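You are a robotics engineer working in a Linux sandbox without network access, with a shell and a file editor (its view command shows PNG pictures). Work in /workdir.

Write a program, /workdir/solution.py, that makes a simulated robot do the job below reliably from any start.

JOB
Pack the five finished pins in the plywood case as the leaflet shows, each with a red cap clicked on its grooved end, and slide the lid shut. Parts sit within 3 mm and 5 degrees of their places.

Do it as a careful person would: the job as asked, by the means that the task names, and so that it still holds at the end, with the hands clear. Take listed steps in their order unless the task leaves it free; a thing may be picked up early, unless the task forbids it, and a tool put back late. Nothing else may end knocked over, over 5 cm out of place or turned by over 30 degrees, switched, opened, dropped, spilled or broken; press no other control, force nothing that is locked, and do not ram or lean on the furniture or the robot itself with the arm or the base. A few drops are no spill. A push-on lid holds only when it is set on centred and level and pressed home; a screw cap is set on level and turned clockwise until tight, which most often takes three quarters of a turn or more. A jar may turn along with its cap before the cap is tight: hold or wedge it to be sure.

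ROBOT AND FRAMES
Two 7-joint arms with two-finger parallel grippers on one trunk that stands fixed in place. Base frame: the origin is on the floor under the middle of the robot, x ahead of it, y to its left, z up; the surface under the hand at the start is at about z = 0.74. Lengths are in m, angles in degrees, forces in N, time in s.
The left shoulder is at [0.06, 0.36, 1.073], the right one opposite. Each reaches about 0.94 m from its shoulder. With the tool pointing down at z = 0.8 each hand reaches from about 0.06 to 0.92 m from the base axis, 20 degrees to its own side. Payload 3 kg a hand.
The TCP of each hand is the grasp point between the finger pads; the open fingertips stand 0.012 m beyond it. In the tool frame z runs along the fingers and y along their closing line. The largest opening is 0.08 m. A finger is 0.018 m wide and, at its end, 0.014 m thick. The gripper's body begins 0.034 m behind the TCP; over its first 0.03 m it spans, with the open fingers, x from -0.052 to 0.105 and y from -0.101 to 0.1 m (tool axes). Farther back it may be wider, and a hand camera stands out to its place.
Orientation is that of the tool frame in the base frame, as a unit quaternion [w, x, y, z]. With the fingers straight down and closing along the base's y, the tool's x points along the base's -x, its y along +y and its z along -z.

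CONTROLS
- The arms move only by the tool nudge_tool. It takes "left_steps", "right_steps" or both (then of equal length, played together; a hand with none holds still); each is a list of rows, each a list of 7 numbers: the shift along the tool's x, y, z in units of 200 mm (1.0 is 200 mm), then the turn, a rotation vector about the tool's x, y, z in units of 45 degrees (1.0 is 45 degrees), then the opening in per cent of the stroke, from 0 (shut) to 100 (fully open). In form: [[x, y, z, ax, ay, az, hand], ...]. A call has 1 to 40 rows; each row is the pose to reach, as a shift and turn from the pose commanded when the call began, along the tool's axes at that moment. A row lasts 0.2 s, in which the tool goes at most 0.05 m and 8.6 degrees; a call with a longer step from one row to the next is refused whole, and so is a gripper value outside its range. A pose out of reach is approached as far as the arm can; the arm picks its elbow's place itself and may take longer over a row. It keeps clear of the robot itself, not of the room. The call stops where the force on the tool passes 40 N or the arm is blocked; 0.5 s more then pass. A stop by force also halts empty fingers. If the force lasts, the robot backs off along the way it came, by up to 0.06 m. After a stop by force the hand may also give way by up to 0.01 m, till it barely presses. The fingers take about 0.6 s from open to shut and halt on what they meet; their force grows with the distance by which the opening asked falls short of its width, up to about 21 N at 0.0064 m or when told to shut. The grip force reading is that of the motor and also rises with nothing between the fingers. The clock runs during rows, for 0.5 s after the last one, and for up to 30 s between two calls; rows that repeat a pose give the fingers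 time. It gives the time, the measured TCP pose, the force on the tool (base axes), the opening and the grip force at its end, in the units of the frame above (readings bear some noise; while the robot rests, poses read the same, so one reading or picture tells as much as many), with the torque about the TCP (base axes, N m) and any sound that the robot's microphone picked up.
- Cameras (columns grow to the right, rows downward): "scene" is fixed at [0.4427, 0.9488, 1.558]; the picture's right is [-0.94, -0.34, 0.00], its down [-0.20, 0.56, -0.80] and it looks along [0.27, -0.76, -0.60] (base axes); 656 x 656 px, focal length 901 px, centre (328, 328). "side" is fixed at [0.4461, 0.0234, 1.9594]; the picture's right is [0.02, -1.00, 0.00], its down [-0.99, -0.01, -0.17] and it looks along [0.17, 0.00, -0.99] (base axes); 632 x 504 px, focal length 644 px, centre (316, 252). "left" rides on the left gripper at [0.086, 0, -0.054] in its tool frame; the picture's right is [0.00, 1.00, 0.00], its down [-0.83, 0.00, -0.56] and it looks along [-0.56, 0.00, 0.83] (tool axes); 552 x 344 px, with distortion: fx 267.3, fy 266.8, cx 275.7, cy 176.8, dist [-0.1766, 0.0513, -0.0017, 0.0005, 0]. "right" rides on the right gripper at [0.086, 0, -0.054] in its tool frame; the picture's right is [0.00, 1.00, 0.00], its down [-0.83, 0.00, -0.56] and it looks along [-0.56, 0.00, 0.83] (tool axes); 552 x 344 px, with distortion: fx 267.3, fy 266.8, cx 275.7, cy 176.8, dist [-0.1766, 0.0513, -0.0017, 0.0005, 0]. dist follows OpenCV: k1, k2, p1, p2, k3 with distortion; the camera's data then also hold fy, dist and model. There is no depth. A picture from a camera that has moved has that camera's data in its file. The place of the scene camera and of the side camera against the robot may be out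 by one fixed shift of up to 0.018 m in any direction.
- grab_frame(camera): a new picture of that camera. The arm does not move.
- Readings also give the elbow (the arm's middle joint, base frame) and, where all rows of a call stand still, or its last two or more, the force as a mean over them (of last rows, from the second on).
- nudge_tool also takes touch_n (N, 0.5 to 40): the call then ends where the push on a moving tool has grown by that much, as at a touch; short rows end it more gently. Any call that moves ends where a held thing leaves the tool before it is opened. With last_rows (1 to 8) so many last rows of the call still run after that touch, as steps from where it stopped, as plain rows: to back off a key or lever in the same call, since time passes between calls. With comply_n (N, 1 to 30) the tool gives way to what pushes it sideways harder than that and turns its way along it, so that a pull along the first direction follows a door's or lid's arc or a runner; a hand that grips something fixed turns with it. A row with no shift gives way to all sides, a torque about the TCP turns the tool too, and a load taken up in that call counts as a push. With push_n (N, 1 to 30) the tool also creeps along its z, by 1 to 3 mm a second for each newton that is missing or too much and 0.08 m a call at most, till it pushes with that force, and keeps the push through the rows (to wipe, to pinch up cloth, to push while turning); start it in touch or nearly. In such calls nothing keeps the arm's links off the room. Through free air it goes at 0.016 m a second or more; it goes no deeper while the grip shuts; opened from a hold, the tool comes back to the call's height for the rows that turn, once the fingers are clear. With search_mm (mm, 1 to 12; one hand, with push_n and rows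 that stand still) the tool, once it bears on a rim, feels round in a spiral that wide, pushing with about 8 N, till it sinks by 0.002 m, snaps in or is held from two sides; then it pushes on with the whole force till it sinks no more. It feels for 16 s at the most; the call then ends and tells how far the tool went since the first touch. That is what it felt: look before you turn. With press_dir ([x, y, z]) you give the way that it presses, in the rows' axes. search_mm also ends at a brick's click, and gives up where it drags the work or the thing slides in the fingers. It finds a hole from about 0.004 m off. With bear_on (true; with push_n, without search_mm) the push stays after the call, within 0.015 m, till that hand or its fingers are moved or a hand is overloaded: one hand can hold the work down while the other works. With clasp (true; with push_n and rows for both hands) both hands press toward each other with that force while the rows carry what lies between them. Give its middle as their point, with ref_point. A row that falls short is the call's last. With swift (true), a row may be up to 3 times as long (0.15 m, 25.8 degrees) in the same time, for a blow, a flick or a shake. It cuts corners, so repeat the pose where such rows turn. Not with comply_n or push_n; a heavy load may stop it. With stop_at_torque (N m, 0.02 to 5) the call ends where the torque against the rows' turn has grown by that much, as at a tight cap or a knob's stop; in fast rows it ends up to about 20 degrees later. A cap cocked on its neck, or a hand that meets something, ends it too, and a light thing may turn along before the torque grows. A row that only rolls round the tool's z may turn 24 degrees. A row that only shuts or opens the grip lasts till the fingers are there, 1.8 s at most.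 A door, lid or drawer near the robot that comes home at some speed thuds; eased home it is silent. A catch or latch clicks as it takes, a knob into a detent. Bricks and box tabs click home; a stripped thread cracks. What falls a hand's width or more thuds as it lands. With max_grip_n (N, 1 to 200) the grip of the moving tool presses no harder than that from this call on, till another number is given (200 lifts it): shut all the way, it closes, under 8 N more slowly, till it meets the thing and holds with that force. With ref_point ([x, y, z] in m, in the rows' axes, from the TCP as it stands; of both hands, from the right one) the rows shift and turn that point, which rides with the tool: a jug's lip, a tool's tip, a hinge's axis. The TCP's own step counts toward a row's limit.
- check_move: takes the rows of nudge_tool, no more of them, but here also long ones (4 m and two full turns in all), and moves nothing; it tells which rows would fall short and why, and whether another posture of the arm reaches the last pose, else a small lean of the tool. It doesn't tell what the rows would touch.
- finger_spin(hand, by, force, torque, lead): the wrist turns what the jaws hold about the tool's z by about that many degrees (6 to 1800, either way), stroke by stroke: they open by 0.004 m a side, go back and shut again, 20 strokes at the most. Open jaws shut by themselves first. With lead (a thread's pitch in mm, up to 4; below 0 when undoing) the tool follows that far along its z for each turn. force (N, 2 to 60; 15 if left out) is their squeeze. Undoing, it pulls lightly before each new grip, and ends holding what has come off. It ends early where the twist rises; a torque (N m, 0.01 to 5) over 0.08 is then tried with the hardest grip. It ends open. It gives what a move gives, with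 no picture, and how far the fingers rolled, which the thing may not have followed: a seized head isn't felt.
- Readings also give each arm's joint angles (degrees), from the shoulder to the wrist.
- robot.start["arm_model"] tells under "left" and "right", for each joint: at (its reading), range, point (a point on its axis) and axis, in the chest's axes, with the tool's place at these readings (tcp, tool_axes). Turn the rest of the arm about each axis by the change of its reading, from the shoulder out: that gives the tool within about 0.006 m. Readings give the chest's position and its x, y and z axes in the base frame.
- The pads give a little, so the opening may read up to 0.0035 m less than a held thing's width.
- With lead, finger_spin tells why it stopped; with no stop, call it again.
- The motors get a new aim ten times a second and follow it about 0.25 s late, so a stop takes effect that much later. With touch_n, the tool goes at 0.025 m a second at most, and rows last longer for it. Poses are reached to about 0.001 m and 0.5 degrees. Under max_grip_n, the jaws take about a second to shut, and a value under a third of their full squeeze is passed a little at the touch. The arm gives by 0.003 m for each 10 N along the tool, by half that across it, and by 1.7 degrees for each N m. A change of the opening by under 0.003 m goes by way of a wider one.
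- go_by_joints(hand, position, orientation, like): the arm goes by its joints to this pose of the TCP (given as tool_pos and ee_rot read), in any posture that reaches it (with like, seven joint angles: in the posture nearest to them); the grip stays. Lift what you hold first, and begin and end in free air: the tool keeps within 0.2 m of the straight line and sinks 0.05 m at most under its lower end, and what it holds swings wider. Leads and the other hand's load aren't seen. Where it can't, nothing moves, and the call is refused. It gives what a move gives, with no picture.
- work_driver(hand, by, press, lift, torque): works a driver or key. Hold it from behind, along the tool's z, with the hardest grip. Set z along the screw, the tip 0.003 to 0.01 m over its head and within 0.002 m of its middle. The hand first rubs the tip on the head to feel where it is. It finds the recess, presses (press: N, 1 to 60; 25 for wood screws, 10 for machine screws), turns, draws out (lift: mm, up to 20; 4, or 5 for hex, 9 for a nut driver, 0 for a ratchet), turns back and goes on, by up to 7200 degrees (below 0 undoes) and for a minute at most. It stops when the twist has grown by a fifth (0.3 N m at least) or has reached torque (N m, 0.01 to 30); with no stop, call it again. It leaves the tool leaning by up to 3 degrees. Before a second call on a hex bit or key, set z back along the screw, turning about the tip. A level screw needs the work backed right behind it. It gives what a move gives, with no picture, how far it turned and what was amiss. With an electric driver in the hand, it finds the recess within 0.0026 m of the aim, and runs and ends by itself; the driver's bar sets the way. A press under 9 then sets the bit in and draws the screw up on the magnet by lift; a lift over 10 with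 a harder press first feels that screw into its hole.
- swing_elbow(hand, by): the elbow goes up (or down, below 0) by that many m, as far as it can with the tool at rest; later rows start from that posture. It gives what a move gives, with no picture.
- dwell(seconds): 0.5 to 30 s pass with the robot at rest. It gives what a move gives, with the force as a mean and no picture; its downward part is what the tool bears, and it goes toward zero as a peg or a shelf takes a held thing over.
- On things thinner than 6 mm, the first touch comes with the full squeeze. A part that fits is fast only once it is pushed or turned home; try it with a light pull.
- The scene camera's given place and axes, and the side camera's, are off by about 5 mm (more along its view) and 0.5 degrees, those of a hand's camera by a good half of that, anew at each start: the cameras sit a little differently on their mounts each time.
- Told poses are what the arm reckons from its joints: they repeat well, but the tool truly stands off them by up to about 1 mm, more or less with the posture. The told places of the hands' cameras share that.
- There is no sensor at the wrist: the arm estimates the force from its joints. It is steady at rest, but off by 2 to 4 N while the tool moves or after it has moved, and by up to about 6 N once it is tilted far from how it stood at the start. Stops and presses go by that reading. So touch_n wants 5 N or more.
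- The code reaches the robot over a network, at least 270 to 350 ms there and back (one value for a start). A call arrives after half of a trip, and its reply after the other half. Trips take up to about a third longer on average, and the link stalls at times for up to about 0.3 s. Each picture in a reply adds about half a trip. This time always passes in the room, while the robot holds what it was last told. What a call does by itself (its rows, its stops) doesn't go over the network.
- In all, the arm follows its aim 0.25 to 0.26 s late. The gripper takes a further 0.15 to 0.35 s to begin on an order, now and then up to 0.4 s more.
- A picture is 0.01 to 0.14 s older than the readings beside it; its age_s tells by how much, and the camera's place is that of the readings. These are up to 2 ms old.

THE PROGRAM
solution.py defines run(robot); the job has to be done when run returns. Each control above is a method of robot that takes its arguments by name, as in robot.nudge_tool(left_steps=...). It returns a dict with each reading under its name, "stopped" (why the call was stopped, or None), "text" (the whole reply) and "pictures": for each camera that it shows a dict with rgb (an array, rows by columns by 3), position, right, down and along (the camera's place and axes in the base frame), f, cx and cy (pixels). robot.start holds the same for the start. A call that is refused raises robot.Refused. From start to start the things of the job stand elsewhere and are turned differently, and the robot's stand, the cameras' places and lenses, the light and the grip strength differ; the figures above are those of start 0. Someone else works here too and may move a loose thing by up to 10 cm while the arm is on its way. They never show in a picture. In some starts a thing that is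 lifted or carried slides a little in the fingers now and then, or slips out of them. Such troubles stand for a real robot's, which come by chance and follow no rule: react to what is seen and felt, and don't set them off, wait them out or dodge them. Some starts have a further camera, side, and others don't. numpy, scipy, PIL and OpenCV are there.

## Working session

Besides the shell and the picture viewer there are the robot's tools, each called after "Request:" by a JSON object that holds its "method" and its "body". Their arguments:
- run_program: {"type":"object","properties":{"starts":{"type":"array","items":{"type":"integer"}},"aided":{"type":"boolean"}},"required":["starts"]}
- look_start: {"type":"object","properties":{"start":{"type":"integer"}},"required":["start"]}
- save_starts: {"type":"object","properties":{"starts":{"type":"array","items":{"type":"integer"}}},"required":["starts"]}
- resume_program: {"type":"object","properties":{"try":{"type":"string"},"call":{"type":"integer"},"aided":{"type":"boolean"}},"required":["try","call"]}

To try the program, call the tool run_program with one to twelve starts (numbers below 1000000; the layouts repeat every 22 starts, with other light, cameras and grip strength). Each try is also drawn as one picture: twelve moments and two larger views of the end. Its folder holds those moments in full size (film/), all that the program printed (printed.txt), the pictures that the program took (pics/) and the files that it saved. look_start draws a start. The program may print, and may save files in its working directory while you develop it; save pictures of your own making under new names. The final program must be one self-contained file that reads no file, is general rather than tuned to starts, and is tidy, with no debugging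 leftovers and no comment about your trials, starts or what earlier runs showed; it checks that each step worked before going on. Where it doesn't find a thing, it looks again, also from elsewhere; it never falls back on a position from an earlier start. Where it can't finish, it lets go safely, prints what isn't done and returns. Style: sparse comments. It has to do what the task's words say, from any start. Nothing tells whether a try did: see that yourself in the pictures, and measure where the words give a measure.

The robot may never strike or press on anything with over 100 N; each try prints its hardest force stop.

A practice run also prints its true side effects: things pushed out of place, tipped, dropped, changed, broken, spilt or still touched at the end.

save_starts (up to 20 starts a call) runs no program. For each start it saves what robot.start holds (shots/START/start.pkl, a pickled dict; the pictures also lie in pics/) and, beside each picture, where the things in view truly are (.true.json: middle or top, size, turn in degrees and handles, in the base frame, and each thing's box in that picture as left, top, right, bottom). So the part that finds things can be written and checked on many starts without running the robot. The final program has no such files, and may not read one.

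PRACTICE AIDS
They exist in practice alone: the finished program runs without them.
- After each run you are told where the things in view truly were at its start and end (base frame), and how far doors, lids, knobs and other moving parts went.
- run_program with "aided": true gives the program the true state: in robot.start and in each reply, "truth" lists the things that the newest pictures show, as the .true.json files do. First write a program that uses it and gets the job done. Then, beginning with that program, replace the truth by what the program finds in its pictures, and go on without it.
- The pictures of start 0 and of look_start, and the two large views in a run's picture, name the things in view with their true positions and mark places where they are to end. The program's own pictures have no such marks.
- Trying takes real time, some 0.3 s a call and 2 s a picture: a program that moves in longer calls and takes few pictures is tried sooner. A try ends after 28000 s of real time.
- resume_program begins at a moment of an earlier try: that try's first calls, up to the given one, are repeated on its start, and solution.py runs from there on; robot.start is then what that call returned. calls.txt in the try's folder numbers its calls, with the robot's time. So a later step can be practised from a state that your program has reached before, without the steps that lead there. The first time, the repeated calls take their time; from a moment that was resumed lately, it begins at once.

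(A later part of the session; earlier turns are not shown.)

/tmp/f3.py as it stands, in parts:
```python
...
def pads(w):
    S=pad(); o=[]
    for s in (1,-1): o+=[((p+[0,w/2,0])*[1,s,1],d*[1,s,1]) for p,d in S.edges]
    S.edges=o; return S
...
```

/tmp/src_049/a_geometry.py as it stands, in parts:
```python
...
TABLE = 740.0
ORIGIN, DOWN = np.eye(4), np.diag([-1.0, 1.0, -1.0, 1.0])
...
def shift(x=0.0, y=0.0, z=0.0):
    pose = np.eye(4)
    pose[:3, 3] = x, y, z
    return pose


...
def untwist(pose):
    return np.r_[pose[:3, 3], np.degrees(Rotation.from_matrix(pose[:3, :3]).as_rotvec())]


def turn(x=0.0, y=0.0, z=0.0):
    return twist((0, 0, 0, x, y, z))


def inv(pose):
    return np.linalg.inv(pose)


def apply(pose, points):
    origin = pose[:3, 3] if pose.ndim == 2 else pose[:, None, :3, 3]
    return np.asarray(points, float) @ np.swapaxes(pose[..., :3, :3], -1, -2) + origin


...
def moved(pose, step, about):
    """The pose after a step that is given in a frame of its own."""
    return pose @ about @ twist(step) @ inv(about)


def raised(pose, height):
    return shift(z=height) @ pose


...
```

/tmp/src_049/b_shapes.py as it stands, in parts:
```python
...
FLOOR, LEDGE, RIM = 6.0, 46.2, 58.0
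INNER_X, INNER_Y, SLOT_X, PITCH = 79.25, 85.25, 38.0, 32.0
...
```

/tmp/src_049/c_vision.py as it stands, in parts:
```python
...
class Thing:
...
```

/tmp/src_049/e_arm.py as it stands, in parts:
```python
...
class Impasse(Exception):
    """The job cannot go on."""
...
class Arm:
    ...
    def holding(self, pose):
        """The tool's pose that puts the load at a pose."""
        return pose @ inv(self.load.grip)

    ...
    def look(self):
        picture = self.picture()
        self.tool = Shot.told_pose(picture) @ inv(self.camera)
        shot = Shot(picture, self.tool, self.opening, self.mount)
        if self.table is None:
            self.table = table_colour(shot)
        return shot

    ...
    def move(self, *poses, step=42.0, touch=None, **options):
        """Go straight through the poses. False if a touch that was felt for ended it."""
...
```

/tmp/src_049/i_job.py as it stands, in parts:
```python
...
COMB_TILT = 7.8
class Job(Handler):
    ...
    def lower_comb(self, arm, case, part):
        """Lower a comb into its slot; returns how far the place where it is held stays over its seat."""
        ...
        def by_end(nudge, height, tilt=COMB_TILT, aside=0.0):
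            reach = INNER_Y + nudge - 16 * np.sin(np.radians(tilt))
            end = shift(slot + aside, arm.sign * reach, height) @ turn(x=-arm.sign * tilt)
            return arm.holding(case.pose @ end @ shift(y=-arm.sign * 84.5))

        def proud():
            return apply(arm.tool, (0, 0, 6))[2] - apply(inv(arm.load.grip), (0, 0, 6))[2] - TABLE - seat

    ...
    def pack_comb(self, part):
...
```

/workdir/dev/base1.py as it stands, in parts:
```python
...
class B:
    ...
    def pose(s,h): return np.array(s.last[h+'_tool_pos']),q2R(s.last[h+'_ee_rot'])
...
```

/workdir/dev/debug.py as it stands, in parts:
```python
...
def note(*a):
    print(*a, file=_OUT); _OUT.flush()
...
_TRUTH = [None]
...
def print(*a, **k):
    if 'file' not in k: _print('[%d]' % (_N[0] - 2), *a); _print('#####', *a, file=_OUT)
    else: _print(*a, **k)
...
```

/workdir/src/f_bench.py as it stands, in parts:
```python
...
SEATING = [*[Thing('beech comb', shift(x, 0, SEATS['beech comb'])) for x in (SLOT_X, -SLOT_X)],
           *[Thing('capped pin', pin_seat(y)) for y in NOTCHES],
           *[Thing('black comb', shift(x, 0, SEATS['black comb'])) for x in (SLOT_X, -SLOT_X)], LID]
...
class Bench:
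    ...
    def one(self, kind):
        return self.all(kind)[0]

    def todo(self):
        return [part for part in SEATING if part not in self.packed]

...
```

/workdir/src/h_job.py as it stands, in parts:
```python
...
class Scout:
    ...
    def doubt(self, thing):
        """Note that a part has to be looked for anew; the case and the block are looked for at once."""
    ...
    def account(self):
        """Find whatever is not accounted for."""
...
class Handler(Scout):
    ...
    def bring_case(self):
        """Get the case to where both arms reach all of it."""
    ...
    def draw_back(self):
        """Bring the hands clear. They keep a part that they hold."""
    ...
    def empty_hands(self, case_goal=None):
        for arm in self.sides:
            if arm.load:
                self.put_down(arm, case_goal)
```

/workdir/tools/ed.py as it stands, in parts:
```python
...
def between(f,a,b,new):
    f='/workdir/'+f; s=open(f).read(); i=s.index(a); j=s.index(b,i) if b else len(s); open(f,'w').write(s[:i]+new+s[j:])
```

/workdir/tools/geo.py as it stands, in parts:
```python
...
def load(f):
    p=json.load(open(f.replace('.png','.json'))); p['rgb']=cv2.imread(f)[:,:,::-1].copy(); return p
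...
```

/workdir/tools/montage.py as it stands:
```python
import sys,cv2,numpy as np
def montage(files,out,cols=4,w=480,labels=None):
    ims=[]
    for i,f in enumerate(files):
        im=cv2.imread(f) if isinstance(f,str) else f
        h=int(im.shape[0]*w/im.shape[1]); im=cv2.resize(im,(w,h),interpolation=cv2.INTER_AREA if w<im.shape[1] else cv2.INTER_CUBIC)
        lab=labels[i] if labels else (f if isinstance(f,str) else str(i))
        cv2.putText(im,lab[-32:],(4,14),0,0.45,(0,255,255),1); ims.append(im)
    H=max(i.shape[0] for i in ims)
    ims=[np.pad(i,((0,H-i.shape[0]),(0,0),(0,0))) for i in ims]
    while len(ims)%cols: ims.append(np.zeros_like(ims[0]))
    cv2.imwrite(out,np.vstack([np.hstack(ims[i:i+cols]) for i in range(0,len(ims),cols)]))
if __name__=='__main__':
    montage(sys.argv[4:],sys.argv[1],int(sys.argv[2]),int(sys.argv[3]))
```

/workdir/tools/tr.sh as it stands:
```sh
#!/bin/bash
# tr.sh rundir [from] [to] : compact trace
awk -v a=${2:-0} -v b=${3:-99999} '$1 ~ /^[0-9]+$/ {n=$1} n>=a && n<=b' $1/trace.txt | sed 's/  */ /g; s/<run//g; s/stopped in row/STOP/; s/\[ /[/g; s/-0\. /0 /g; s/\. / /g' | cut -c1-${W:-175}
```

```bash
cd /workdir && cp -r src /tmp/src_051 && ./py - <<'EOF'
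from ed import *
between('src/i_job.py','''        # One end goes in first and keeps nudging''','''    def pack_comb''','''        # One end goes in first and keeps nudging its wall, so that the other clears rim and ledge.
        # A beech comb is then turned level; a black one levels itself, turning between the pads.
        arm.move(by_end(-2.5, RIM + 6), step=15)
        if part.kind == 'beech comb':
            levelling = [by_end(2 + t, 42 - t, COMB_TILT * (1 - t)) for t in np.linspace(0, 1, 4)]
            way = [by_end(-2.5, 42), by_end(-1.5, 42), *levelling, by_end(2.4, 40, 0), by_end(2.4, seat - 3, 0)]
        else:
            arm.move(by_end(-2.5, RIM - 4), step=4, touch=16)
            sunk = seat - 2.5 - (84.5 + arm.load.grip[0, 3]) * np.sin(np.radians(COMB_TILT))
            # The nudge turns the case a little, which takes the other end of the slot aside.
            drift = 0.5 if slot > 0 else -1.8
            way = [by_end(-2, 47), by_end(2, 43.5), by_end(4.5, 30, aside=drift), by_end(5.5, sunk, aside=drift)]
        arm.move(*way, step=3, touch=16)
        for aside, nudge in ((-2.5, 0.5), (2.5, 1.5), (0, 2)):
            if 4 < proud() < 19:
                down = case.pose @ shift(aside, arm.sign * nudge) @ inv(case.pose) @ way[-1]
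                arm.move(raised(down, arm.tool[2, 3] - down[2, 3] + 2))
                arm.move(down, step=3, touch=16)
        return proud()

''')
EOF
cat > dev/x_beech.py <<'EOF'

def _truthb(slot):
    T = _TRUTH[0]; c = [o for o in T if 'case' in o['name']][0]
    P = shift(*1000 * np.array(c['centre'][:2]), TABLE) @ turn(z=c['yaw'] + 90)
    return [(*apply(inv(P), 1000 * np.array(o['centre'])).round(1).tolist(), o['tilt'], round((o['yaw'] - c['yaw'] + 90) % 180 - 90)) for o in T if 'beech comb' in o['name'] and np.abs(apply(inv(P), 1000 * np.array(o['centre']))[:2] - (slot, 0)).max() < 25]
_lower = Job.lower_comb; _OFF = [(0, 0)]
def _lw(self, arm, case, part):
    n0 = _N[0]
    p = _lower(self, arm, Thing('case', case.pose @ shift(_OFF[0][0]) @ moved(ORIGIN, (0,0,0,0,0,_OFF[0][1]), shift(part.pose[0,3], -85))), part); calls = _N[0] - n0; arm.look()
    note('   TRY', part.pose[0, 3], _OFF[0], 'calls', calls, 'proud %.1f' % p, _truthb(part.pose[0, 3]))
    return p
Job.lower_comb = _lw
def _work(self):
    for k, off in TESTS:
      part = SEATING[k]; _OFF[0] = off
      try:
        self.account()
        if part in self.bench.packed:
            self.bench.packed.remove(part); self.bench.loose.append(Thing(part.kind, self.bench.one('case').pose @ part.pose))
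        before = self.bring_case().pose
        try: self.pack_comb(part)
        finally: note('   REP after', _truthb(part.pose[0, 3]), 'case', untwist(inv(before) @ self.bench.one('case').pose)[[0, 1, 5]])
      except Setback as s:
        print('SETBACK', s); self.draw_back()
        if s.doubted: self.doubt(s.doubted)
        self.empty_hands()
    raise Impasse('test')
Job.work = _work
TESTS = [(0, (0, 0)), (1, (0, 0))] + [(k, o) for o in ((0, 0.6), (0, -0.6), (0, 1.2), (0, -1.2), (0, 1.8), (0, -1.8)) for k in (0, 1)]
EOF
./py tools/snap.py 049_start257 22 && tools/build.sh dev/x_resume.py dev/x_beech.py
```

```text
2099 solution.py
```

Request:
{"method": "resume_program", "body": {"try": "049_start257", "call": 22, "aided": true}}

```text
start 257: the program ran to its end; ended at 963 s after 381 calls; force stops 0; side effects: none; picture: runs/052_start257/film.png
truly, at the start (base frame, m): plywood case middle [0.752, -0.009, 0.769], turned -93.0 degrees; beech comb middle [0.802, -0.239, 0.75], turned -89.0 degrees; black comb middle [0.81, 0.206, 0.748], turned -101.0 degrees; beech comb middle [0.87, -0.289, 0.75], turned -68.0 degrees; black comb middle [0.866, 0.27, 0.748], turned -94.0 degrees; finished steel pin middle [0.724, 0.316, 0.823], turned -96.0 degrees; finished steel pin middle [0.719, 0.271, 0.823], turned -96.0 degrees; finished steel pin middle [0.714, 0.227, 0.823], turned -96.0 degrees; finished steel pin middle [0.71, 0.182, 0.823], turned -96.0 degrees; finished steel pin middle [0.705, 0.137, 0.823], turned -96.0 degrees; sliding plywood lid middle [0.659, -0.261, 0.752], turned -84.0 degrees; red end cap middle [0.701, 0.411, 0.749], turned -63.0 degrees; red end cap middle [0.64, 0.286, 0.749], turned -69.0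 degrees; red end cap middle [0.633, 0.118, 0.749], turned -88.0 degrees; red end cap middle [0.586, 0.218, 0.749], turned -115.0 degrees; red end cap middle [0.576, 0.084, 0.749], turned -53.0 degrees
truly, at the end (base frame, m): plywood case middle [0.66, -0.035, 0.769], turned -84.0 degrees; beech comb middle [0.625, -0.039, 0.775], turned -86.0 degrees; black comb middle [0.81, 0.206, 0.748], turned -101.0 degrees; beech comb middle [0.698, -0.03, 0.756], turned -84.0 degrees; black comb middle [0.866, 0.27, 0.748], turned -94.0 degrees; finished steel pin middle [0.724, 0.316, 0.823], turned -96.0 degrees; finished steel pin middle [0.719, 0.271, 0.823], turned -96.0 degrees; finished steel pin middle [0.714, 0.227, 0.823], turned -96.0 degrees; finished steel pin middle [0.71, 0.182, 0.823], turned -96.0 degrees; finished steel pin middle [0.705, 0.137, 0.823], turned -96.0 degrees; sliding plywood lid middle [0.659, -0.271, 0.752], turned -86.0 degrees; red end cap middle [0.701, 0.411, 0.749], turned -63.0 degrees; red end cap middle [0.64, 0.286, 0.749], turned -69.0 degrees; red end cap middle [0.633, 0.118, 0.749], turned -88.0 degrees; red end cap middle [0.586, 0.218, 0.749], turned -115.0 degrees; red end cap middle [0.56, 0.105, 0.749], turned -53.0 degrees
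[95] SETBACK not all is in its place after the beech comb was let go
[125] SETBACK the beech comb does not go down in its slot
[196] SETBACK not all is in its place after the beech comb was let go
[240] SETBACK the beech comb does not go down in its slot
[303] SETBACK not all is in its place after the beech comb was let go
[335] SETBACK the beech comb does not go down in its slot
[401] Not done, as test. Still to go in: 5 x capped pin, 2 x black comb, 1 x lid.
```

```bash
cd /workdir; grep "TRY\|REP\|#####" runs/052_start257/trace.txt | cut -c1-150
```

```text
   TRY 38.0 (0, 0) calls 2 proud 0.1 [(38.2, 0.0, 16.0, 0, 0)]
   REP after [(38.2, 0.0, 16.0, 0, 0)] case [-0.6 -3.4 -0.2]
   TRY -38.0 (0, 0) calls 2 proud 0.1 [(-37.2, -0.1, 16.0, 0, 0)]
   REP after [(-37.2, -0.1, 16.0, 0, 0)] case [ 0.  -3.   0.3]
   TRY 38.0 (0, 0.6) calls 8 proud 15.0 [(35.1, -0.1, 35.0, 13, 2)]
   REP after [(34.1, 0.6, 35.0, 13, 3)] case [ 1.  -3.3 -1.4]
##### SETBACK not all is in its place after the beech comb was let go
   TRY -38.0 (0, 0.6) calls 2 proud 20.3 [(-38.1, 0.3, 36.0, 0, 0), (-38.1, 0.3, 16.0, 0, 0)]
   REP after [(-38.1, 0.3, 36.0, 0, 0), (-38.1, 0.3, 16.0, 0, 0)] case [ 0.7 -2.1 -0. ]
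##### SETBACK the beech comb does not go down in its slot
   TRY 38.0 (0, -0.6) calls 2 proud 0.4 [(38.1, 0.3, 16.0, 0, 0)]
   REP after [(38.1, 0.3, 16.0, 0, 0)] case [-0.2 -5.5 -0.2]
   TRY -38.0 (0, -0.6) calls 4 proud -0.4 [(-38.1, 1.0, 16.0, 0, 0)]
   REP after [(-38.1, 1.0, 16.0, 0, 0)] case [-1.8 -3.5 -0.1]
   TRY 38.0 (0, 1.2) calls 8 proud 14.6 [(34.0, -1.0, 34.0, 13, 2)]
   REP after [(33.0, -0.9, 34.0, 13, 2)] case [ 1.1 -3.8 -1.4]
##### SETBACK not all is in its place after the beech comb was let go
   TRY -38.0 (0, 1.2) calls 2 proud 20.3 [(-38.1, 1.0, 16.0, 0, 0), (-38.1, 1.0, 36.0, 0, 0)]
   REP after [(-38.1, 1.0, 16.0, 0, 0), (-38.1, 1.0, 36.0, 0, 0)] case [ 0.5  0.1 -0. ]
##### SETBACK the beech comb does not go down in its slot
   TRY 38.0 (0, -1.2) calls 2 proud 0.2 [(38.2, 0.7, 16.0, 0, 0)]
   REP after [(38.2, 0.7, 16.0, 0, 0)] case [-1.3 -5.4  0.2]
   TRY -38.0 (0, -1.2) calls 8 proud 14.7 [(-36.1, 0.1, 35.0, 13, -1)]
   REP after [(-37.1, 0.2, 16.0, 0, 0)] case [-0.6 -3.5  0.4]
   TRY 38.0 (0, 1.8) calls 8 proud 14.9 [(34.1, -0.4, 34.0, 13, 3)]
   REP after [(34.1, -0.4, 34.0, 13, 3)] case [-0.  -3.5 -1. ]
##### SETBACK not all is in its place after the beech comb was let go
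   TRY -38.0 (0, 1.8) calls 2 proud 27.0 [(-39.1, 0.4, 45.0, 6, 1), (-38.1, 0.3, 16.0, 0, 0)]
   REP after [(-39.1, 0.4, 45.0, 6, 1), (-38.1, 0.3, 16.0, 0, 0)] case [ 0.   0.1 -0.1]
##### SETBACK the beech comb does not go down in its slot
   TRY 38.0 (0, -1.8) calls 4 proud 0.3 [(38.1, 0.3, 17.0, 1, 0)]
   REP after [(38.1, 0.3, 16.0, 0, 0)] case [-0.9 -3.5 -0.6]
   TRY -38.0 (0, -1.8) calls 8 proud 15.0 [(-35.1, 0.7, 35.0, 13, -2)]
   REP after [(-35.2, -0.3, 35.0, 13, -2)] case [ 0.5 -4.1  0.3]
##### Not done, as test. Still to go in: 5 x capped pin, 2 x black comb, 1 x lid.
```

```bash
cd /workdir && ./py - <<'EOF'
from ed import *
between('src/i_job.py','''    def lower_comb''','''    def pack_comb''','''    def lower_comb(self, arm, case, part):
        """Lower a comb into its slot; returns how far the place where it is held stays over its seat."""
        (slot, _, seat), beech = part.pose[:3, 3], part.kind == 'beech comb'
        # One end goes in first and keeps nudging its wall, so that the other clears rim and ledge.
        # The nudge turns the case a little, which takes the other end of the slot aside.
        lead, drift = (0.55 * arm.sign * np.sign(slot), 0.0) if beech else (0.0, 0.5 if slot > 0 else -1.8)

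        def by_end(nudge, height, tilt=COMB_TILT, aside=0.0):
            reach = INNER_Y + nudge - 16 * np.sin(np.radians(tilt))
            end = shift(slot + aside, arm.sign * reach, height) @ turn(z=lead) @ turn(x=-arm.sign * tilt)
            return arm.holding(case.pose @ end @ shift(y=-arm.sign * 84.5))

        def proud():
            return apply(arm.tool, (0, 0, 6))[2] - apply(inv(arm.load.grip), (0, 0, 6))[2] - TABLE - seat

        # A beech comb is turned level on the way; a black one levels itself, turning between the pads.
        arm.move(by_end(-2.5, RIM + 6), step=15)
        if beech:
            levelling = [by_end(2 + t, 42 - t, COMB_TILT * (1 - t)) for t in np.linspace(0, 1, 4)]
            way = [by_end(-2.5, 42), by_end(-1.5, 42), *levelling, by_end(2.4, 40, 0), by_end(2.4, seat - 3, 0)]
        else:
            arm.move(by_end(-2.5, RIM - 4), step=4, touch=16)
            sunk = seat - 2.5 - (84.5 + arm.load.grip[0, 3]) * np.sin(np.radians(COMB_TILT))
            way = [by_end(-2, 47), by_end(2, 43.5), by_end(4.5, 30, aside=drift), by_end(5.5, sunk, aside=drift)]
        arm.move(*way, step=3, touch=16)
        for aside, nudge in ((-2.5, 0.5), (2.5, 1.5), (0, 2)):
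            if 4 < proud() < 19:
                down = case.pose @ shift(aside, arm.sign * nudge) @ inv(case.pose) @ way[-1]
                arm.move(raised(down, arm.tool[2, 3] - down[2, 3] + 2))
                arm.move(down, step=3, touch=16)
        return proud()

''')
between('dev/x_beech.py','''def _work(self):''',None,'''def _work(self):
    tests = list(TESTS)
    while tests:
      try:
        self.account()
        part = self.bench.todo()[0]; _OFF[0] = (0, 0)
        if part.kind != 'beech comb':
            k, _OFF[0] = tests.pop(0); part = SEATING[k]
            self.bench.packed.remove(part); self.bench.loose.append(Thing(part.kind, self.bench.one('case').pose @ part.pose))
        before = self.bring_case().pose
        try: self.pack_comb(part)
        finally: note('   REP after', _truthb(part.pose[0, 3]), 'case', untwist(inv(before) @ self.bench.one('case').pose)[[0, 1, 5]])
      except Setback as s:
        print('SETBACK', s); self.draw_back()
        if s.doubted: self.doubt(s.doubted)
        self.empty_hands()
    raise Impasse('test')
Job.work = _work
TESTS = [(k, o) for o in ((0, 0.5), (0, -0.5), (0, 0.9), (0, -0.9)) for k in (0, 1)]
''')
EOF
./py tools/snap.py 049_start262 20 && tools/build.sh dev/x_resume.py dev/x_beech.py
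```

```text
2101 solution.py
```

Request:
{"method": "resume_program", "body": {"try": "049_start262", "call": 20, "aided": true}}

```text
start 262: the program ran to its end; ended at 541 s after 217 calls; force stops 0; side effects: none; picture: runs/053_start262/film.png
truly, at the start (base frame, m): plywood case middle [0.753, -0.026, 0.769], turned -110.0 degrees; beech comb middle [0.811, -0.246, 0.75], turned -87.0 degrees; black comb middle [0.842, 0.211, 0.748], turned -90.0 degrees; beech comb middle [0.848, -0.266, 0.75], turned -89.0 degrees; black comb middle [0.931, 0.225, 0.748], turned -105.0 degrees; finished steel pin middle [0.763, 0.375, 0.823], turned -88.0 degrees; finished steel pin middle [0.764, 0.33, 0.823], turned -88.0 degrees; finished steel pin middle [0.766, 0.285, 0.823], turned -88.0 degrees; finished steel pin middle [0.767, 0.24, 0.823], turned -88.0 degrees; finished steel pin middle [0.768, 0.195, 0.823], turned -88.0 degrees; sliding plywood lid middle [0.68, -0.325, 0.752], turned -96.0 degrees; red end cap middle [0.688, 0.219, 0.749], turned -124.0 degrees; red end cap middle [0.585, 0.324, 0.749], turned -114.0 degrees; red end cap middle [0.627, 0.267, 0.749], turned -81.0 degrees; red end cap middle [0.635, 0.216, 0.749], turned -96.0 degrees; red end cap middle [0.608, 0.116, 0.749], turned -105.0 degrees
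truly, at the end (base frame, m): plywood case middle [0.68, -0.053, 0.769], turned -90.0 degrees; beech comb middle [0.719, -0.053, 0.756], turned 90.0 degrees; black comb middle [0.842, 0.211, 0.748], turned -90.0 degrees; beech comb middle [0.642, -0.052, 0.756], turned 90.0 degrees; black comb middle [0.931, 0.225, 0.748], turned -105.0 degrees; finished steel pin middle [0.763, 0.375, 0.823], turned -88.0 degrees; finished steel pin middle [0.764, 0.33, 0.823], turned -88.0 degrees; finished steel pin middle [0.766, 0.285, 0.823], turned -88.0 degrees; finished steel pin middle [0.767, 0.24, 0.823], turned -88.0 degrees; finished steel pin middle [0.768, 0.195, 0.823], turned -88.0 degrees; sliding plywood lid middle [0.68, -0.325, 0.752], turned -96.0 degrees; red end cap middle [0.688, 0.219, 0.749], turned -124.0 degrees; red end cap middle [0.585, 0.324, 0.749], turned -114.0 degrees; red end cap middle [0.627, 0.267, 0.749], turned -81.0 degrees; red end cap middle [0.635, 0.216, 0.749], turned -96.0 degrees; red end cap middle [0.608, 0.116, 0.749], turned -105.0 degrees
[57] SETBACK the fingers met something by the beech comb
[235] Not done, as test. Still to go in: 5 x capped pin, 2 x black comb, 1 x lid.
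```

```bash
cd /workdir; grep "TRY\|#####" runs/053_start262/trace.txt | cut -c1-150; W=200 tools/tr.sh runs/053_start262 50 58;  W=200 tools/tr.sh runs/049_start262 81 86
```

```text
   TRY 38.0 (0, 0) calls 2 proud 0.6 [(38.0, 0.7, 16.0, 0, 0)]
##### SETBACK the fingers met something by the beech comb
   TRY -38.0 (0, 0) calls 2 proud 0.7 [(-37.0, 0.0, 16.0, 0, 0)]
   TRY 38.0 (0, 0.5) calls 2 proud 0.6 [(38.0, 0.0, 16.0, 0, 0)]
   TRY -38.0 (0, 0.5) calls 2 proud 0.7 [(-37.0, 0.6, 16.0, 0, 0)]
   TRY 38.0 (0, -0.5) calls 2 proud 0.6 [(38.0, 0.0, 16.0, 0, 0)]
   TRY -38.0 (0, -0.5) calls 2 proud 0.7 [(-38.0, 0.7, 16.0, 1, 0)]
   TRY 38.0 (0, 0.9) calls 2 proud 0.4 [(39.0, -0.7, 16.0, 0, 0)]
   TRY -38.0 (0, 0.9) calls 8 proud -0.4 [(-38.0, 0.3, 16.0, 1, 0)]
   TRY 38.0 (0, -0.9) calls 2 proud 0.4 [(38.0, 0.3, 16.0, 0, 0)]
   TRY -38.0 (0, -0.9) calls 2 proud -0.1 [(-38.0, 0.0, 16.0, 0, 0)]
##### Not done, as test. Still to go in: 5 x capped pin, 2 x black comb, 1 x lid.
 50 108.3 r set_jaws<let_go<pack_comb [726.9 -49.1 27.7] yaw 89.4 [-0.2 0.3] w 19.1 F [-0.4 0.4 0.8] q 13 59 16 75 -18 49 -56 
 51 110.3 r let_go<pack_comb [726.7 -48.9 84 ] yaw 89.4 [-0.2 0.3] w 19.1 F [0 0.7 -1.1] q 12 53 17 77 -17 53 -56 
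 52 114.1 r pack_comb [705.9 -30.1 135.3] yaw 0.0 [0.1 -0.1] w 19.1 F [1.2 0.8 -2.4] q 25 44 2 82 -2 54 28 
 53 LOOK r check_packed<pack_comb drift [-0.1 -0.1 0.5]
 fit confirm<check_packed<pack_comb case [688.8 -33.2 0 0 0 -0.6] d [0.5 -3.1 0 0 0 -0.5] 0.95 ERR [-0.2 0.8 0 ] tilt 0/0 yaw 0.4
 fit offset<sits<review beech comb [726.9 -33.3 6.4 -0.1 -0.1 -0.6] d [0.1 0.3 0.4 -0.1 -0.1 0 ] 0.75 ERR [-0.1 0.7 0.4] tilt 0/0 yaw -179.6
 REP after [(38.0, 0.7, 16.0, 0, 0)] case [-0.1 -3.1 -0.5]
 54 119.9 r travel<go<grasp [843.6 -281.3 73.1] yaw 91.2 [-0.1 -4.1] w 32.0 F [-1.6 -0.1 1.5] q -3 63 14 61 -16 54 -79 
 55 LOOK r confirm<grasp<take drift [0.2 0.2 0.1]
 fit confirm<grasp<take beech comb [848 -264.6 0 0 0 1.4] d [0.3 0.2 0 0 0 0 ] 0.88 ERR [0 1.4 0 ] tilt 0/0 yaw 0.4
 56 122.2 r grasp<take<tackle [846 -280.8 49.4] yaw 91.6 [0.1 -3.7] w 32.0 F [0.1 1.1 -0.2] q -2 66 14 57 -16 54 -80 
 57 124.4 r grasp<take<tackle [848 -280.3 28.5] yaw 91.2 [0 -4.5] w 32.0 F [-1 -0.6 -0.8] q -2 69 14 56 -16 52 -79 STOP 6 (right hand): the force on the tool changed by as much as was asked; the comma
 REP after [] case [0 0 0.]
##### SETBACK the fingers met something by the beech comb
 58 125.5 r set_jaws<let_go<draw_back [847.4 -279.2 28.5] yaw 91.2 [0 -4.5] w 32.0 F [-0.9 -0.4 -1 ] q -2 69 14 56 -16 52 -79 
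 81 LOOK r check_packed<pack_comb drift [-0.2 -0.1 0.1]
 fit confirm<check_packed<pack_comb case [689.2 -35 0 0 0 -0.7] d [0.2 -3.3 0 0 0 0 ] 0.95 
 fit offset<sits<review beech comb [727.3 -35.4 6.5 0 -0.2 -0.7] d [0.1 0.1 0.5 0 -0.2 0 ] 0.74 
 SNAP 81 beech comb 1
 82 205.8 r travel<go<grasp [843.8 -280.8 72.3] yaw 91.5 [-0.1 -4.1] w 32.0 F [-0.1 1 -0.9] q -2 62 12 61 -14 54 -80 
 83 LOOK r confirm<grasp<take drift [-0.2 0.1 -0.2]
 fit confirm<grasp<take beech comb [848 -264.7 0 0 0 1.3] d [0.3 0.1 0 0 0 -0.1] 0.86 
 84 208.6 r grasp<take<tackle [846.5 -281.6 50.1] yaw 91.4 [0.1 -3.8] w 32.0 F [-0.6 -0.7 -2.1] q -1 66 12 57 -14 54 -80 
 85 210.4 r grasp<take<tackle [846.4 -280.5 36.6] yaw 91.4 [0.1 -4.1] w 32.0 F [-0.6 1.1 -1.2] q -1 68 12 57 -14 53 -80 STOP 5 (right hand): the force on the tool changed by as much as was asked; the 
##### Setback: the fingers met something by the beech comb.
 86 211.4 r set_jaws<let_go<draw_back [847.2 -280.8 37.2] yaw 91.4 [0.1 -4.1] w 32.0 F [-1.3 0.9 -1.1] q -1 68 12 56 -14 53 -80 
```

```bash
cd /workdir && python3 - <<'EOF'
import json,glob
for f in glob.glob('shots/20/pics/*scene*.true.json'):
    for o in json.load(open(f)) if isinstance(json.load(open(f)),list) else json.load(open(f)).get('things',[]):
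        if 'leaflet' in o['name'] or 'beech comb' in o['name']: print(o)
EOF
grep -l "met something" runs/04[2-9]*/printed.txt runs/039*/printed.txt runs/038*/printed.txt | xargs grep "met something"; W=260 tools/tr.sh runs/053_start262 57 57;  W=200 tools/tr.sh runs/053_start262 62 76
```

```text
{'name': 'beech comb', 'centre': [0.811, -0.246, 0.75], 'size': [0.169, 0.012, 0.02], 'yaw': -87.0, 'tilt': 0, 'foot_top_z': [0.74, 0.76], 'box': [382, 339, 406, 354]}
{'name': 'beech comb', 'centre': [0.848, -0.266, 0.75], 'size': [0.169, 0.012, 0.02], 'yaw': -89.0, 'tilt': 0, 'foot_top_z': [0.74, 0.76], 'box': [369, 334, 394, 349]}
runs/042_start241/printed.txt:[275] Setback: the fingers met something behind the black comb.
runs/048_start245/printed.txt:[48] Setback: the fingers met something behind the beech comb.
runs/049_start262/printed.txt:[85] Setback: the fingers met something by the beech comb.
runs/039_start225/printed.txt:[103] Setback: the hand met something on the way into the case.
 57 124.4 r grasp<take<tackle [848 -280.3 28.5] yaw 91.2 [0 -4.5] w 32.0 F [-1 -0.6 -0.8] q -2 69 14 56 -16 52 -79 STOP 6 (right hand): the force on the tool changed by as much as was asked; the commanded pose now lies on the row's lin
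 REP after [] case [0 0 0.]
##### SETBACK the fingers met something by the beech comb
 62 LOOK r look_round<hunt<account drift [0.2 0 0.2]
 63 137.5 r travel<go<look_round [833.6 -319.9 259.8] yaw 75.0 [0 0.2] w 79.6 F [-0.9 1.2 -0.9] q -4 50 13 53 -10 77 -68 
 64 LOOK r look_round<hunt<account drift [-0.1 -0.2 0.4]
 65 141.5 r travel<go<look_round [818.7 -299.2 260.9] yaw 149.7 [-0.3 0.1] w 79.6 F [-0.2 0 -1.6] q -10 47 24 61 -19 75 -138 
 66 LOOK r look_round<hunt<account drift [0 0.1 0.1]
 fit confirm<look_round<hunt lid [679.4 -323.7 0 0 0 -5.5] d [-0.1 -0.2 0 0 0 -0.1] 0.96 ERR [-0.6 1.3 0 ] tilt 0/0 yaw 0.5
 STRAY beech comb [848 -264.6 770 ] found 8s
 fit hunt<account beech comb [848 -264.7 0 0 0 1.3] d [0 0 0 0 0 0.] 0.82 ERR [0 1.3 0 ] tilt 0/0 yaw 0.3
 67 155.2 r travel<go<look_round [817.9 -264.4 135 ] yaw -0.1 [0.3 0 ] w 79.6 F [1.6 0.4 0.1] q 7 52 0 67 0 60 7 
 68 LOOK r look_round<hunt<account drift [-0.1 -0.1 0.1]
 69 159.7 r travel<go<look_round [840.8 -292.8 135.3] yaw 75.2 [-0.1 0.2] w 79.6 F [0 1.7 0.2] q -1 59 11 56 -11 66 -66 
 70 LOOK r look_round<hunt<account drift [0.1 0.3 0.5]
 71 163.7 r travel<go<look_round [839.5 -283.1 135.2] yaw 149.8 [0.2 -0.4] w 79.6 F [-1.8 0.4 -1 ] q -7 60 22 57 -21 66 -136 
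 72 LOOK r look_round<hunt<account drift [-0.3 0 0.4]
 fit confirm<look_round<hunt lid [679.1 -323.9 0 0 0 -5.5] d [-0.2 -0.2 0 0 0 0 ] 1.00 ERR [-0.9 1.1 0 ] tilt 0/0 yaw 0.5
 fit offset<sits<claim beech comb [650.8 -32.9 1.8 -0.3 0 -0.6] d [0 -0.1 -4.2 -0.3 0 0 ] 0.33 ERR [-76.2 1.2 -4.2] tilt 0/0 yaw -179.6
 STRAY beech comb [848 -264.7 770 ] found 7s
 fit hunt<account beech comb [848.1 -264.8 0 0 0 1.3] d [0 0 0 0 0 0.] 0.82 ERR [0.1 1.2 0 ] tilt 0/0 yaw 0.3
 73 176.7 r travel<go<grasp [839.6 -260.3 124.7] yaw -6.8 [0.4 -5.5] w 32.0 F [-1.5 0.3 -0.6] q 9 55 -3 66 2 54 13 
 74 180.4 r travel<go<grasp [839.1 -249.5 70.6] yaw -88.5 [0.1 -7.8] w 32.0 F [-1.1 1.6 1 ] q 18 60 -16 67 16 47 90 
 75 LOOK r confirm<grasp<take drift [-0.3 0.1 0.5]
 fit confirm<grasp<take beech comb [847.9 -265.3 0 0 0 1.3] d [-0.3 -0.5 0 0 0 0 ] 0.81 ERR [-0.1 0.7 0 ] tilt 0/0 yaw 0.3
 76 182.9 r grasp<take<tackle [842.3 -249 50.4] yaw -88.5 [0.1 -7.8] w 32.0 F [-1.2 2.7 0.2] q 18 63 -15 64 17 46 90 
```

```bash
cd /workdir && ls runs/053_start262/pics | sed -n 1,60p | tr '\n' ' '; ls runs/053_start262/film; grep -rh leaflet shots/20/pics/*.true.json | head -3 | cut -c1-300; python3 - <<'EOF'
import json,glob
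for f in glob.glob('/workdir/shots/20/pics/*.true.json'):
    d=json.load(open(f)); d=d if isinstance(d,list) else d.get('things',d)
    print(f,[o for o in d if 'leaf' in o['name']])
EOF
W=200 tools/tr.sh runs/048_start245 44 49; W=200 tools/tr.sh runs/042_start241 271 276
```

```text
028_right.json 028_right.png 029_left.json 029_left.png 031_right.json 031_right.png 034_right.json 034_right.png 036_right.json 036_right.png 046_right.json 046_right.png 051_right.json 051_right.png 060_right.json 060_right.png 065_right.json 065_right.png 070_right.json 070_right.png 072_right.json 072_right.png 081_right.json 081_right.png 084_right.json 084_right.png 086_right.json 086_right.png 089_right.json 089_right.png 091_right.json 091_right.png 094_right.json 094_right.png 098_right.json 098_right.png 106_right.json 106_right.png 110_right.json 110_right.png 115_right.json 115_right.png 117_right.json 117_right.png 124_right.json 124_right.png 128_right.json 128_right.png 132_right.json 132_right.png 135_right.json 135_right.png 141_right.json 141_right.png 145_right.json 145_right.png 150_right.json 150_right.png 152_right.json 152_right.png 00_0s.png
01_25s.png
02_55s.png
03_78s.png
04_106s.png
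05_138s.png
06_186s.png
07_242s.png
08_300s.png
09_372s.png
10_460s.png
11_541s.png
/workdir/shots/20/pics/000_side.true.json []
/workdir/shots/20/pics/000_scene.true.json []
/workdir/shots/20/pics/000_right.true.json []
/workdir/shots/20/pics/000_left.true.json []
 44 112.1 r travel<go<rake [830.7 -244.5 92.9] yaw 195.2 [7.7 -28.8] w 79.9 F [2.1 0.3 -0.2] q -18 56 29 87 -50 17 -157 
 45 LOOK r rake<tackle<fetch drift [-0.3 -0.1 -0.3]
 46 LOOK r confirm<rake<tackle drift [0.1 0 -0.1]
 fit confirm<rake<tackle beech comb [864.7 -247.7 0 0 0 15.1] d [-0.6 0.1 0 0 0 0 ] 0.87 
 47 115.6 r rake<tackle<fetch [878.8 -244.2 50.9] yaw 194.9 [7.6 -29 ] w 79.9 F [1.1 -0.8 -0.5] q -14 69 30 69 -47 22 -164 
 48 117.7 r rake<tackle<fetch [879.1 -243.8 34.9] yaw 194.9 [7.5 -29.4] w 79.9 F [1 -0.6 0.4] q -13 71 29 67 -47 20 -163 STOP 5 (right hand): the force on the tool changed by as much as was asked; the
##### Setback: the fingers met something behind the beech comb.
 49 118.8 r set_jaws<let_go<draw_back [879.2 -244.2 34.8] yaw 194.9 [7.5 -28.8] w 79.9 F [0.8 -0.3 0.1] q -13 71 29 67 -47 21 -164 
271 595.0 l travel<go<rake [855.7 153.7 90.5] yaw -191.4 [-8.1 -41.1] w 80.0 F [-1.7 0.8 1.2] q 4 60 8 77 -57 4 -131 
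272 LOOK l rake<tackle<fetch drift [-1.9 -1.2 -0.7]
273 LOOK l confirm<rake<tackle drift [0.1 0 -0.1]
 fit confirm<rake<tackle black comb [890.4 155.8 0 0 0 -11.4] d [-0.6 0 0 0 0 0 ] 0.79 
274 598.8 l rake<tackle<fetch [905 151.9 47.6] yaw -191.3 [-8.5 -41.1] w 80.0 F [-2.1 2.1 0.2] q 1 77 18 53 -50 12 -147 
275 600.9 l rake<tackle<fetch [903.9 152.1 32.7] yaw -191.3 [-8.4 -41.5] w 80.0 F [-2 1.4 1.5] q 2 80 18 51 -50 11 -146 STOP 5 (left hand): the force on the tool changed by as much as was asked; the c
##### Setback: the fingers met something behind the black comb.
276 601.9 l set_jaws<let_go<draw_back [904 152.3 32.7] yaw -191.3 [-8.5 -41.5] w 80.0 F [-2 1.2 1.3] q 2 80 18 51 -50 11 -146 
```

```bash
cd /workdir && python3 tools/montage.py view/a.png 2 640 shots/20/pics/000_side.png shots/20/pics/000_scene.png runs/053_start262/pics/060_right.png runs/053_start262/pics/065_right.png; sed -n 56,62p runs/053_start262/calls.txt
```

```text
56 124.4 s nudge_tool
57 125.5 s nudge_tool
58 127.1 s nudge_tool
59 129.1 s nudge_tool
60 133.5 s nudge_tool
61 133.7 s grab_frame
62 137.5 s nudge_tool
```

View /workdir/view/a.png

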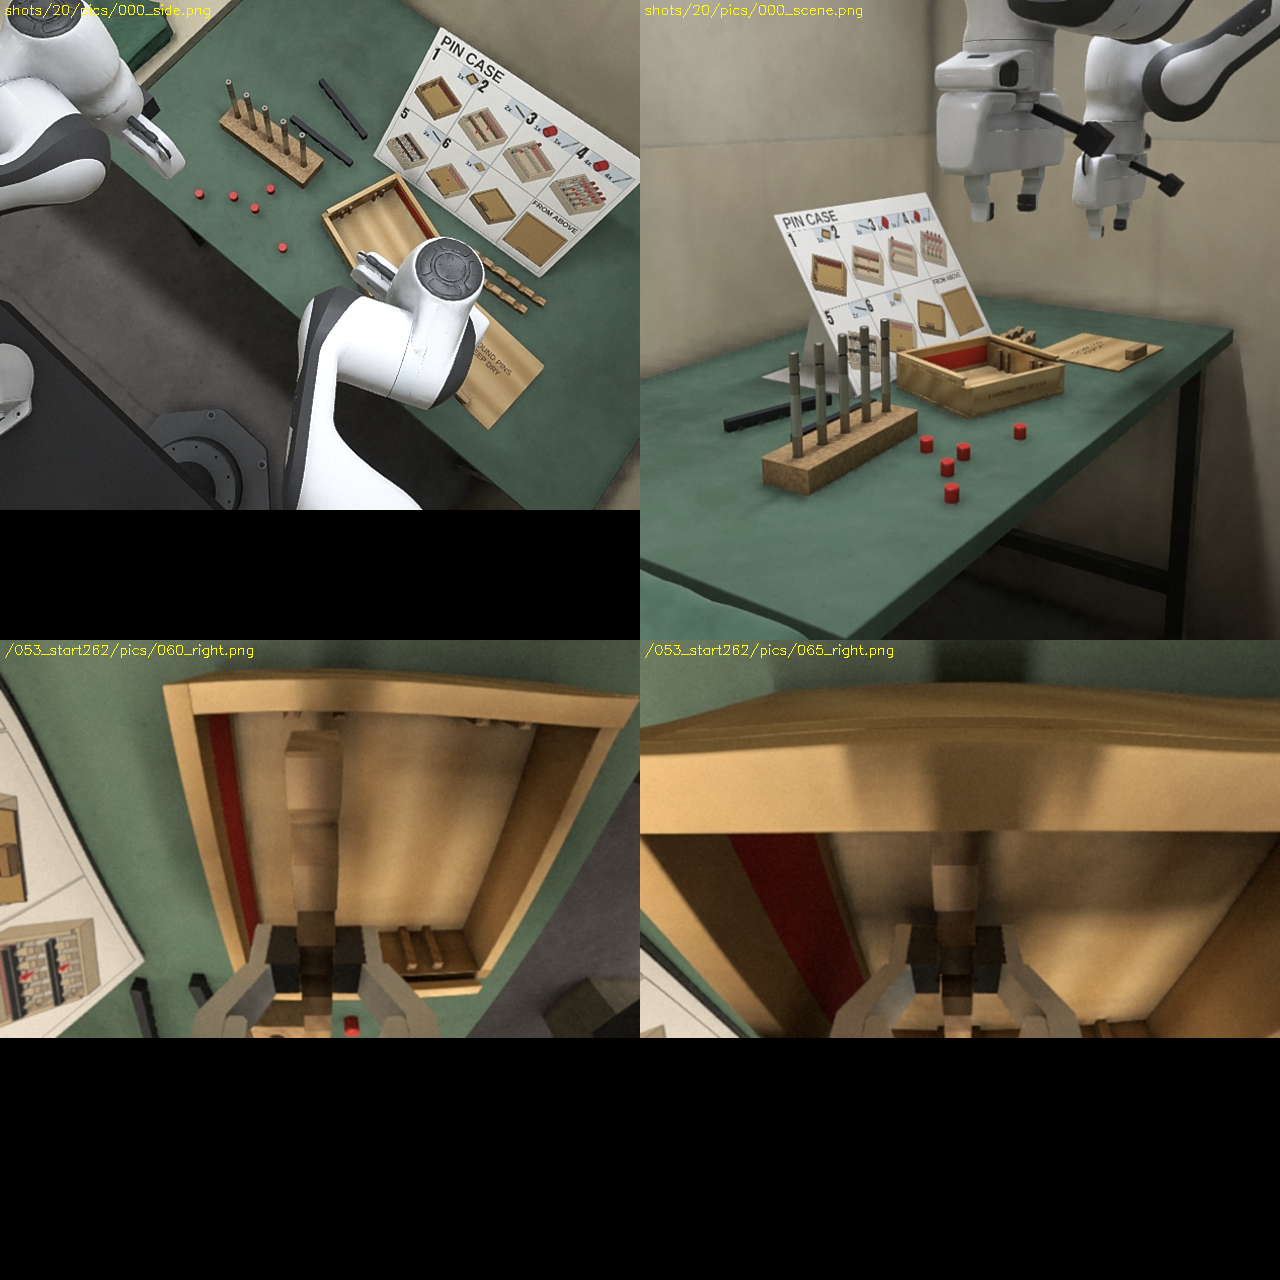

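```bash
cd /workdir && cat shots/20/pics/000_side.json | cut -c1-600; python3 - <<'EOF'
import json,numpy as np
c=json.load(open('/workdir/shots/20/pics/000_side.json'))
P,R,D,A=[np.array(c[k]) for k in ('position','right','down','along')]
def ray(u,v):
    u,v=u*632/640,v*632/640
    return A+R*(u-c['cx'])/c['f']+D*(v-c['cy'])/c['f']
def hit(u,v,z=0.74):
    d=ray(u,v); return P+d*(z-P[2])/d[2]
a,b=hit(374,157),hit(542,276)
print(a,b,np.linalg.norm(a-b))
for z in (0.9,0.95,1.0,1.05): print(z,hit(441,29,z))
print('comb end',hit(545,301,0.76))
EOF
```

```text
{"position": [0.4142, -0.1339, 1.8045], "right": [0.6432, -0.7657, 0.0], "down": [-0.736, -0.6182, -0.2758], "along": [0.2112, 0.1774, -0.9612], "f": 539.1, "cx": 316.0, "cy": 252.0, "age_s": 0.037}
[0.88970005 0.11465254 0.74      ] [ 0.90136519 -0.30647997  0.74      ] 0.42129404337431786
0.9 [1.11767951 0.14785756 0.9       ]
0.95 [1.07879176 0.13228224 0.95      ]
1.0 [1.039904   0.11670691 1.        ]
1.05 [1.00101624 0.10113159 1.05      ]
comb end [ 0.8540654  -0.33556956  0.76      ]
```

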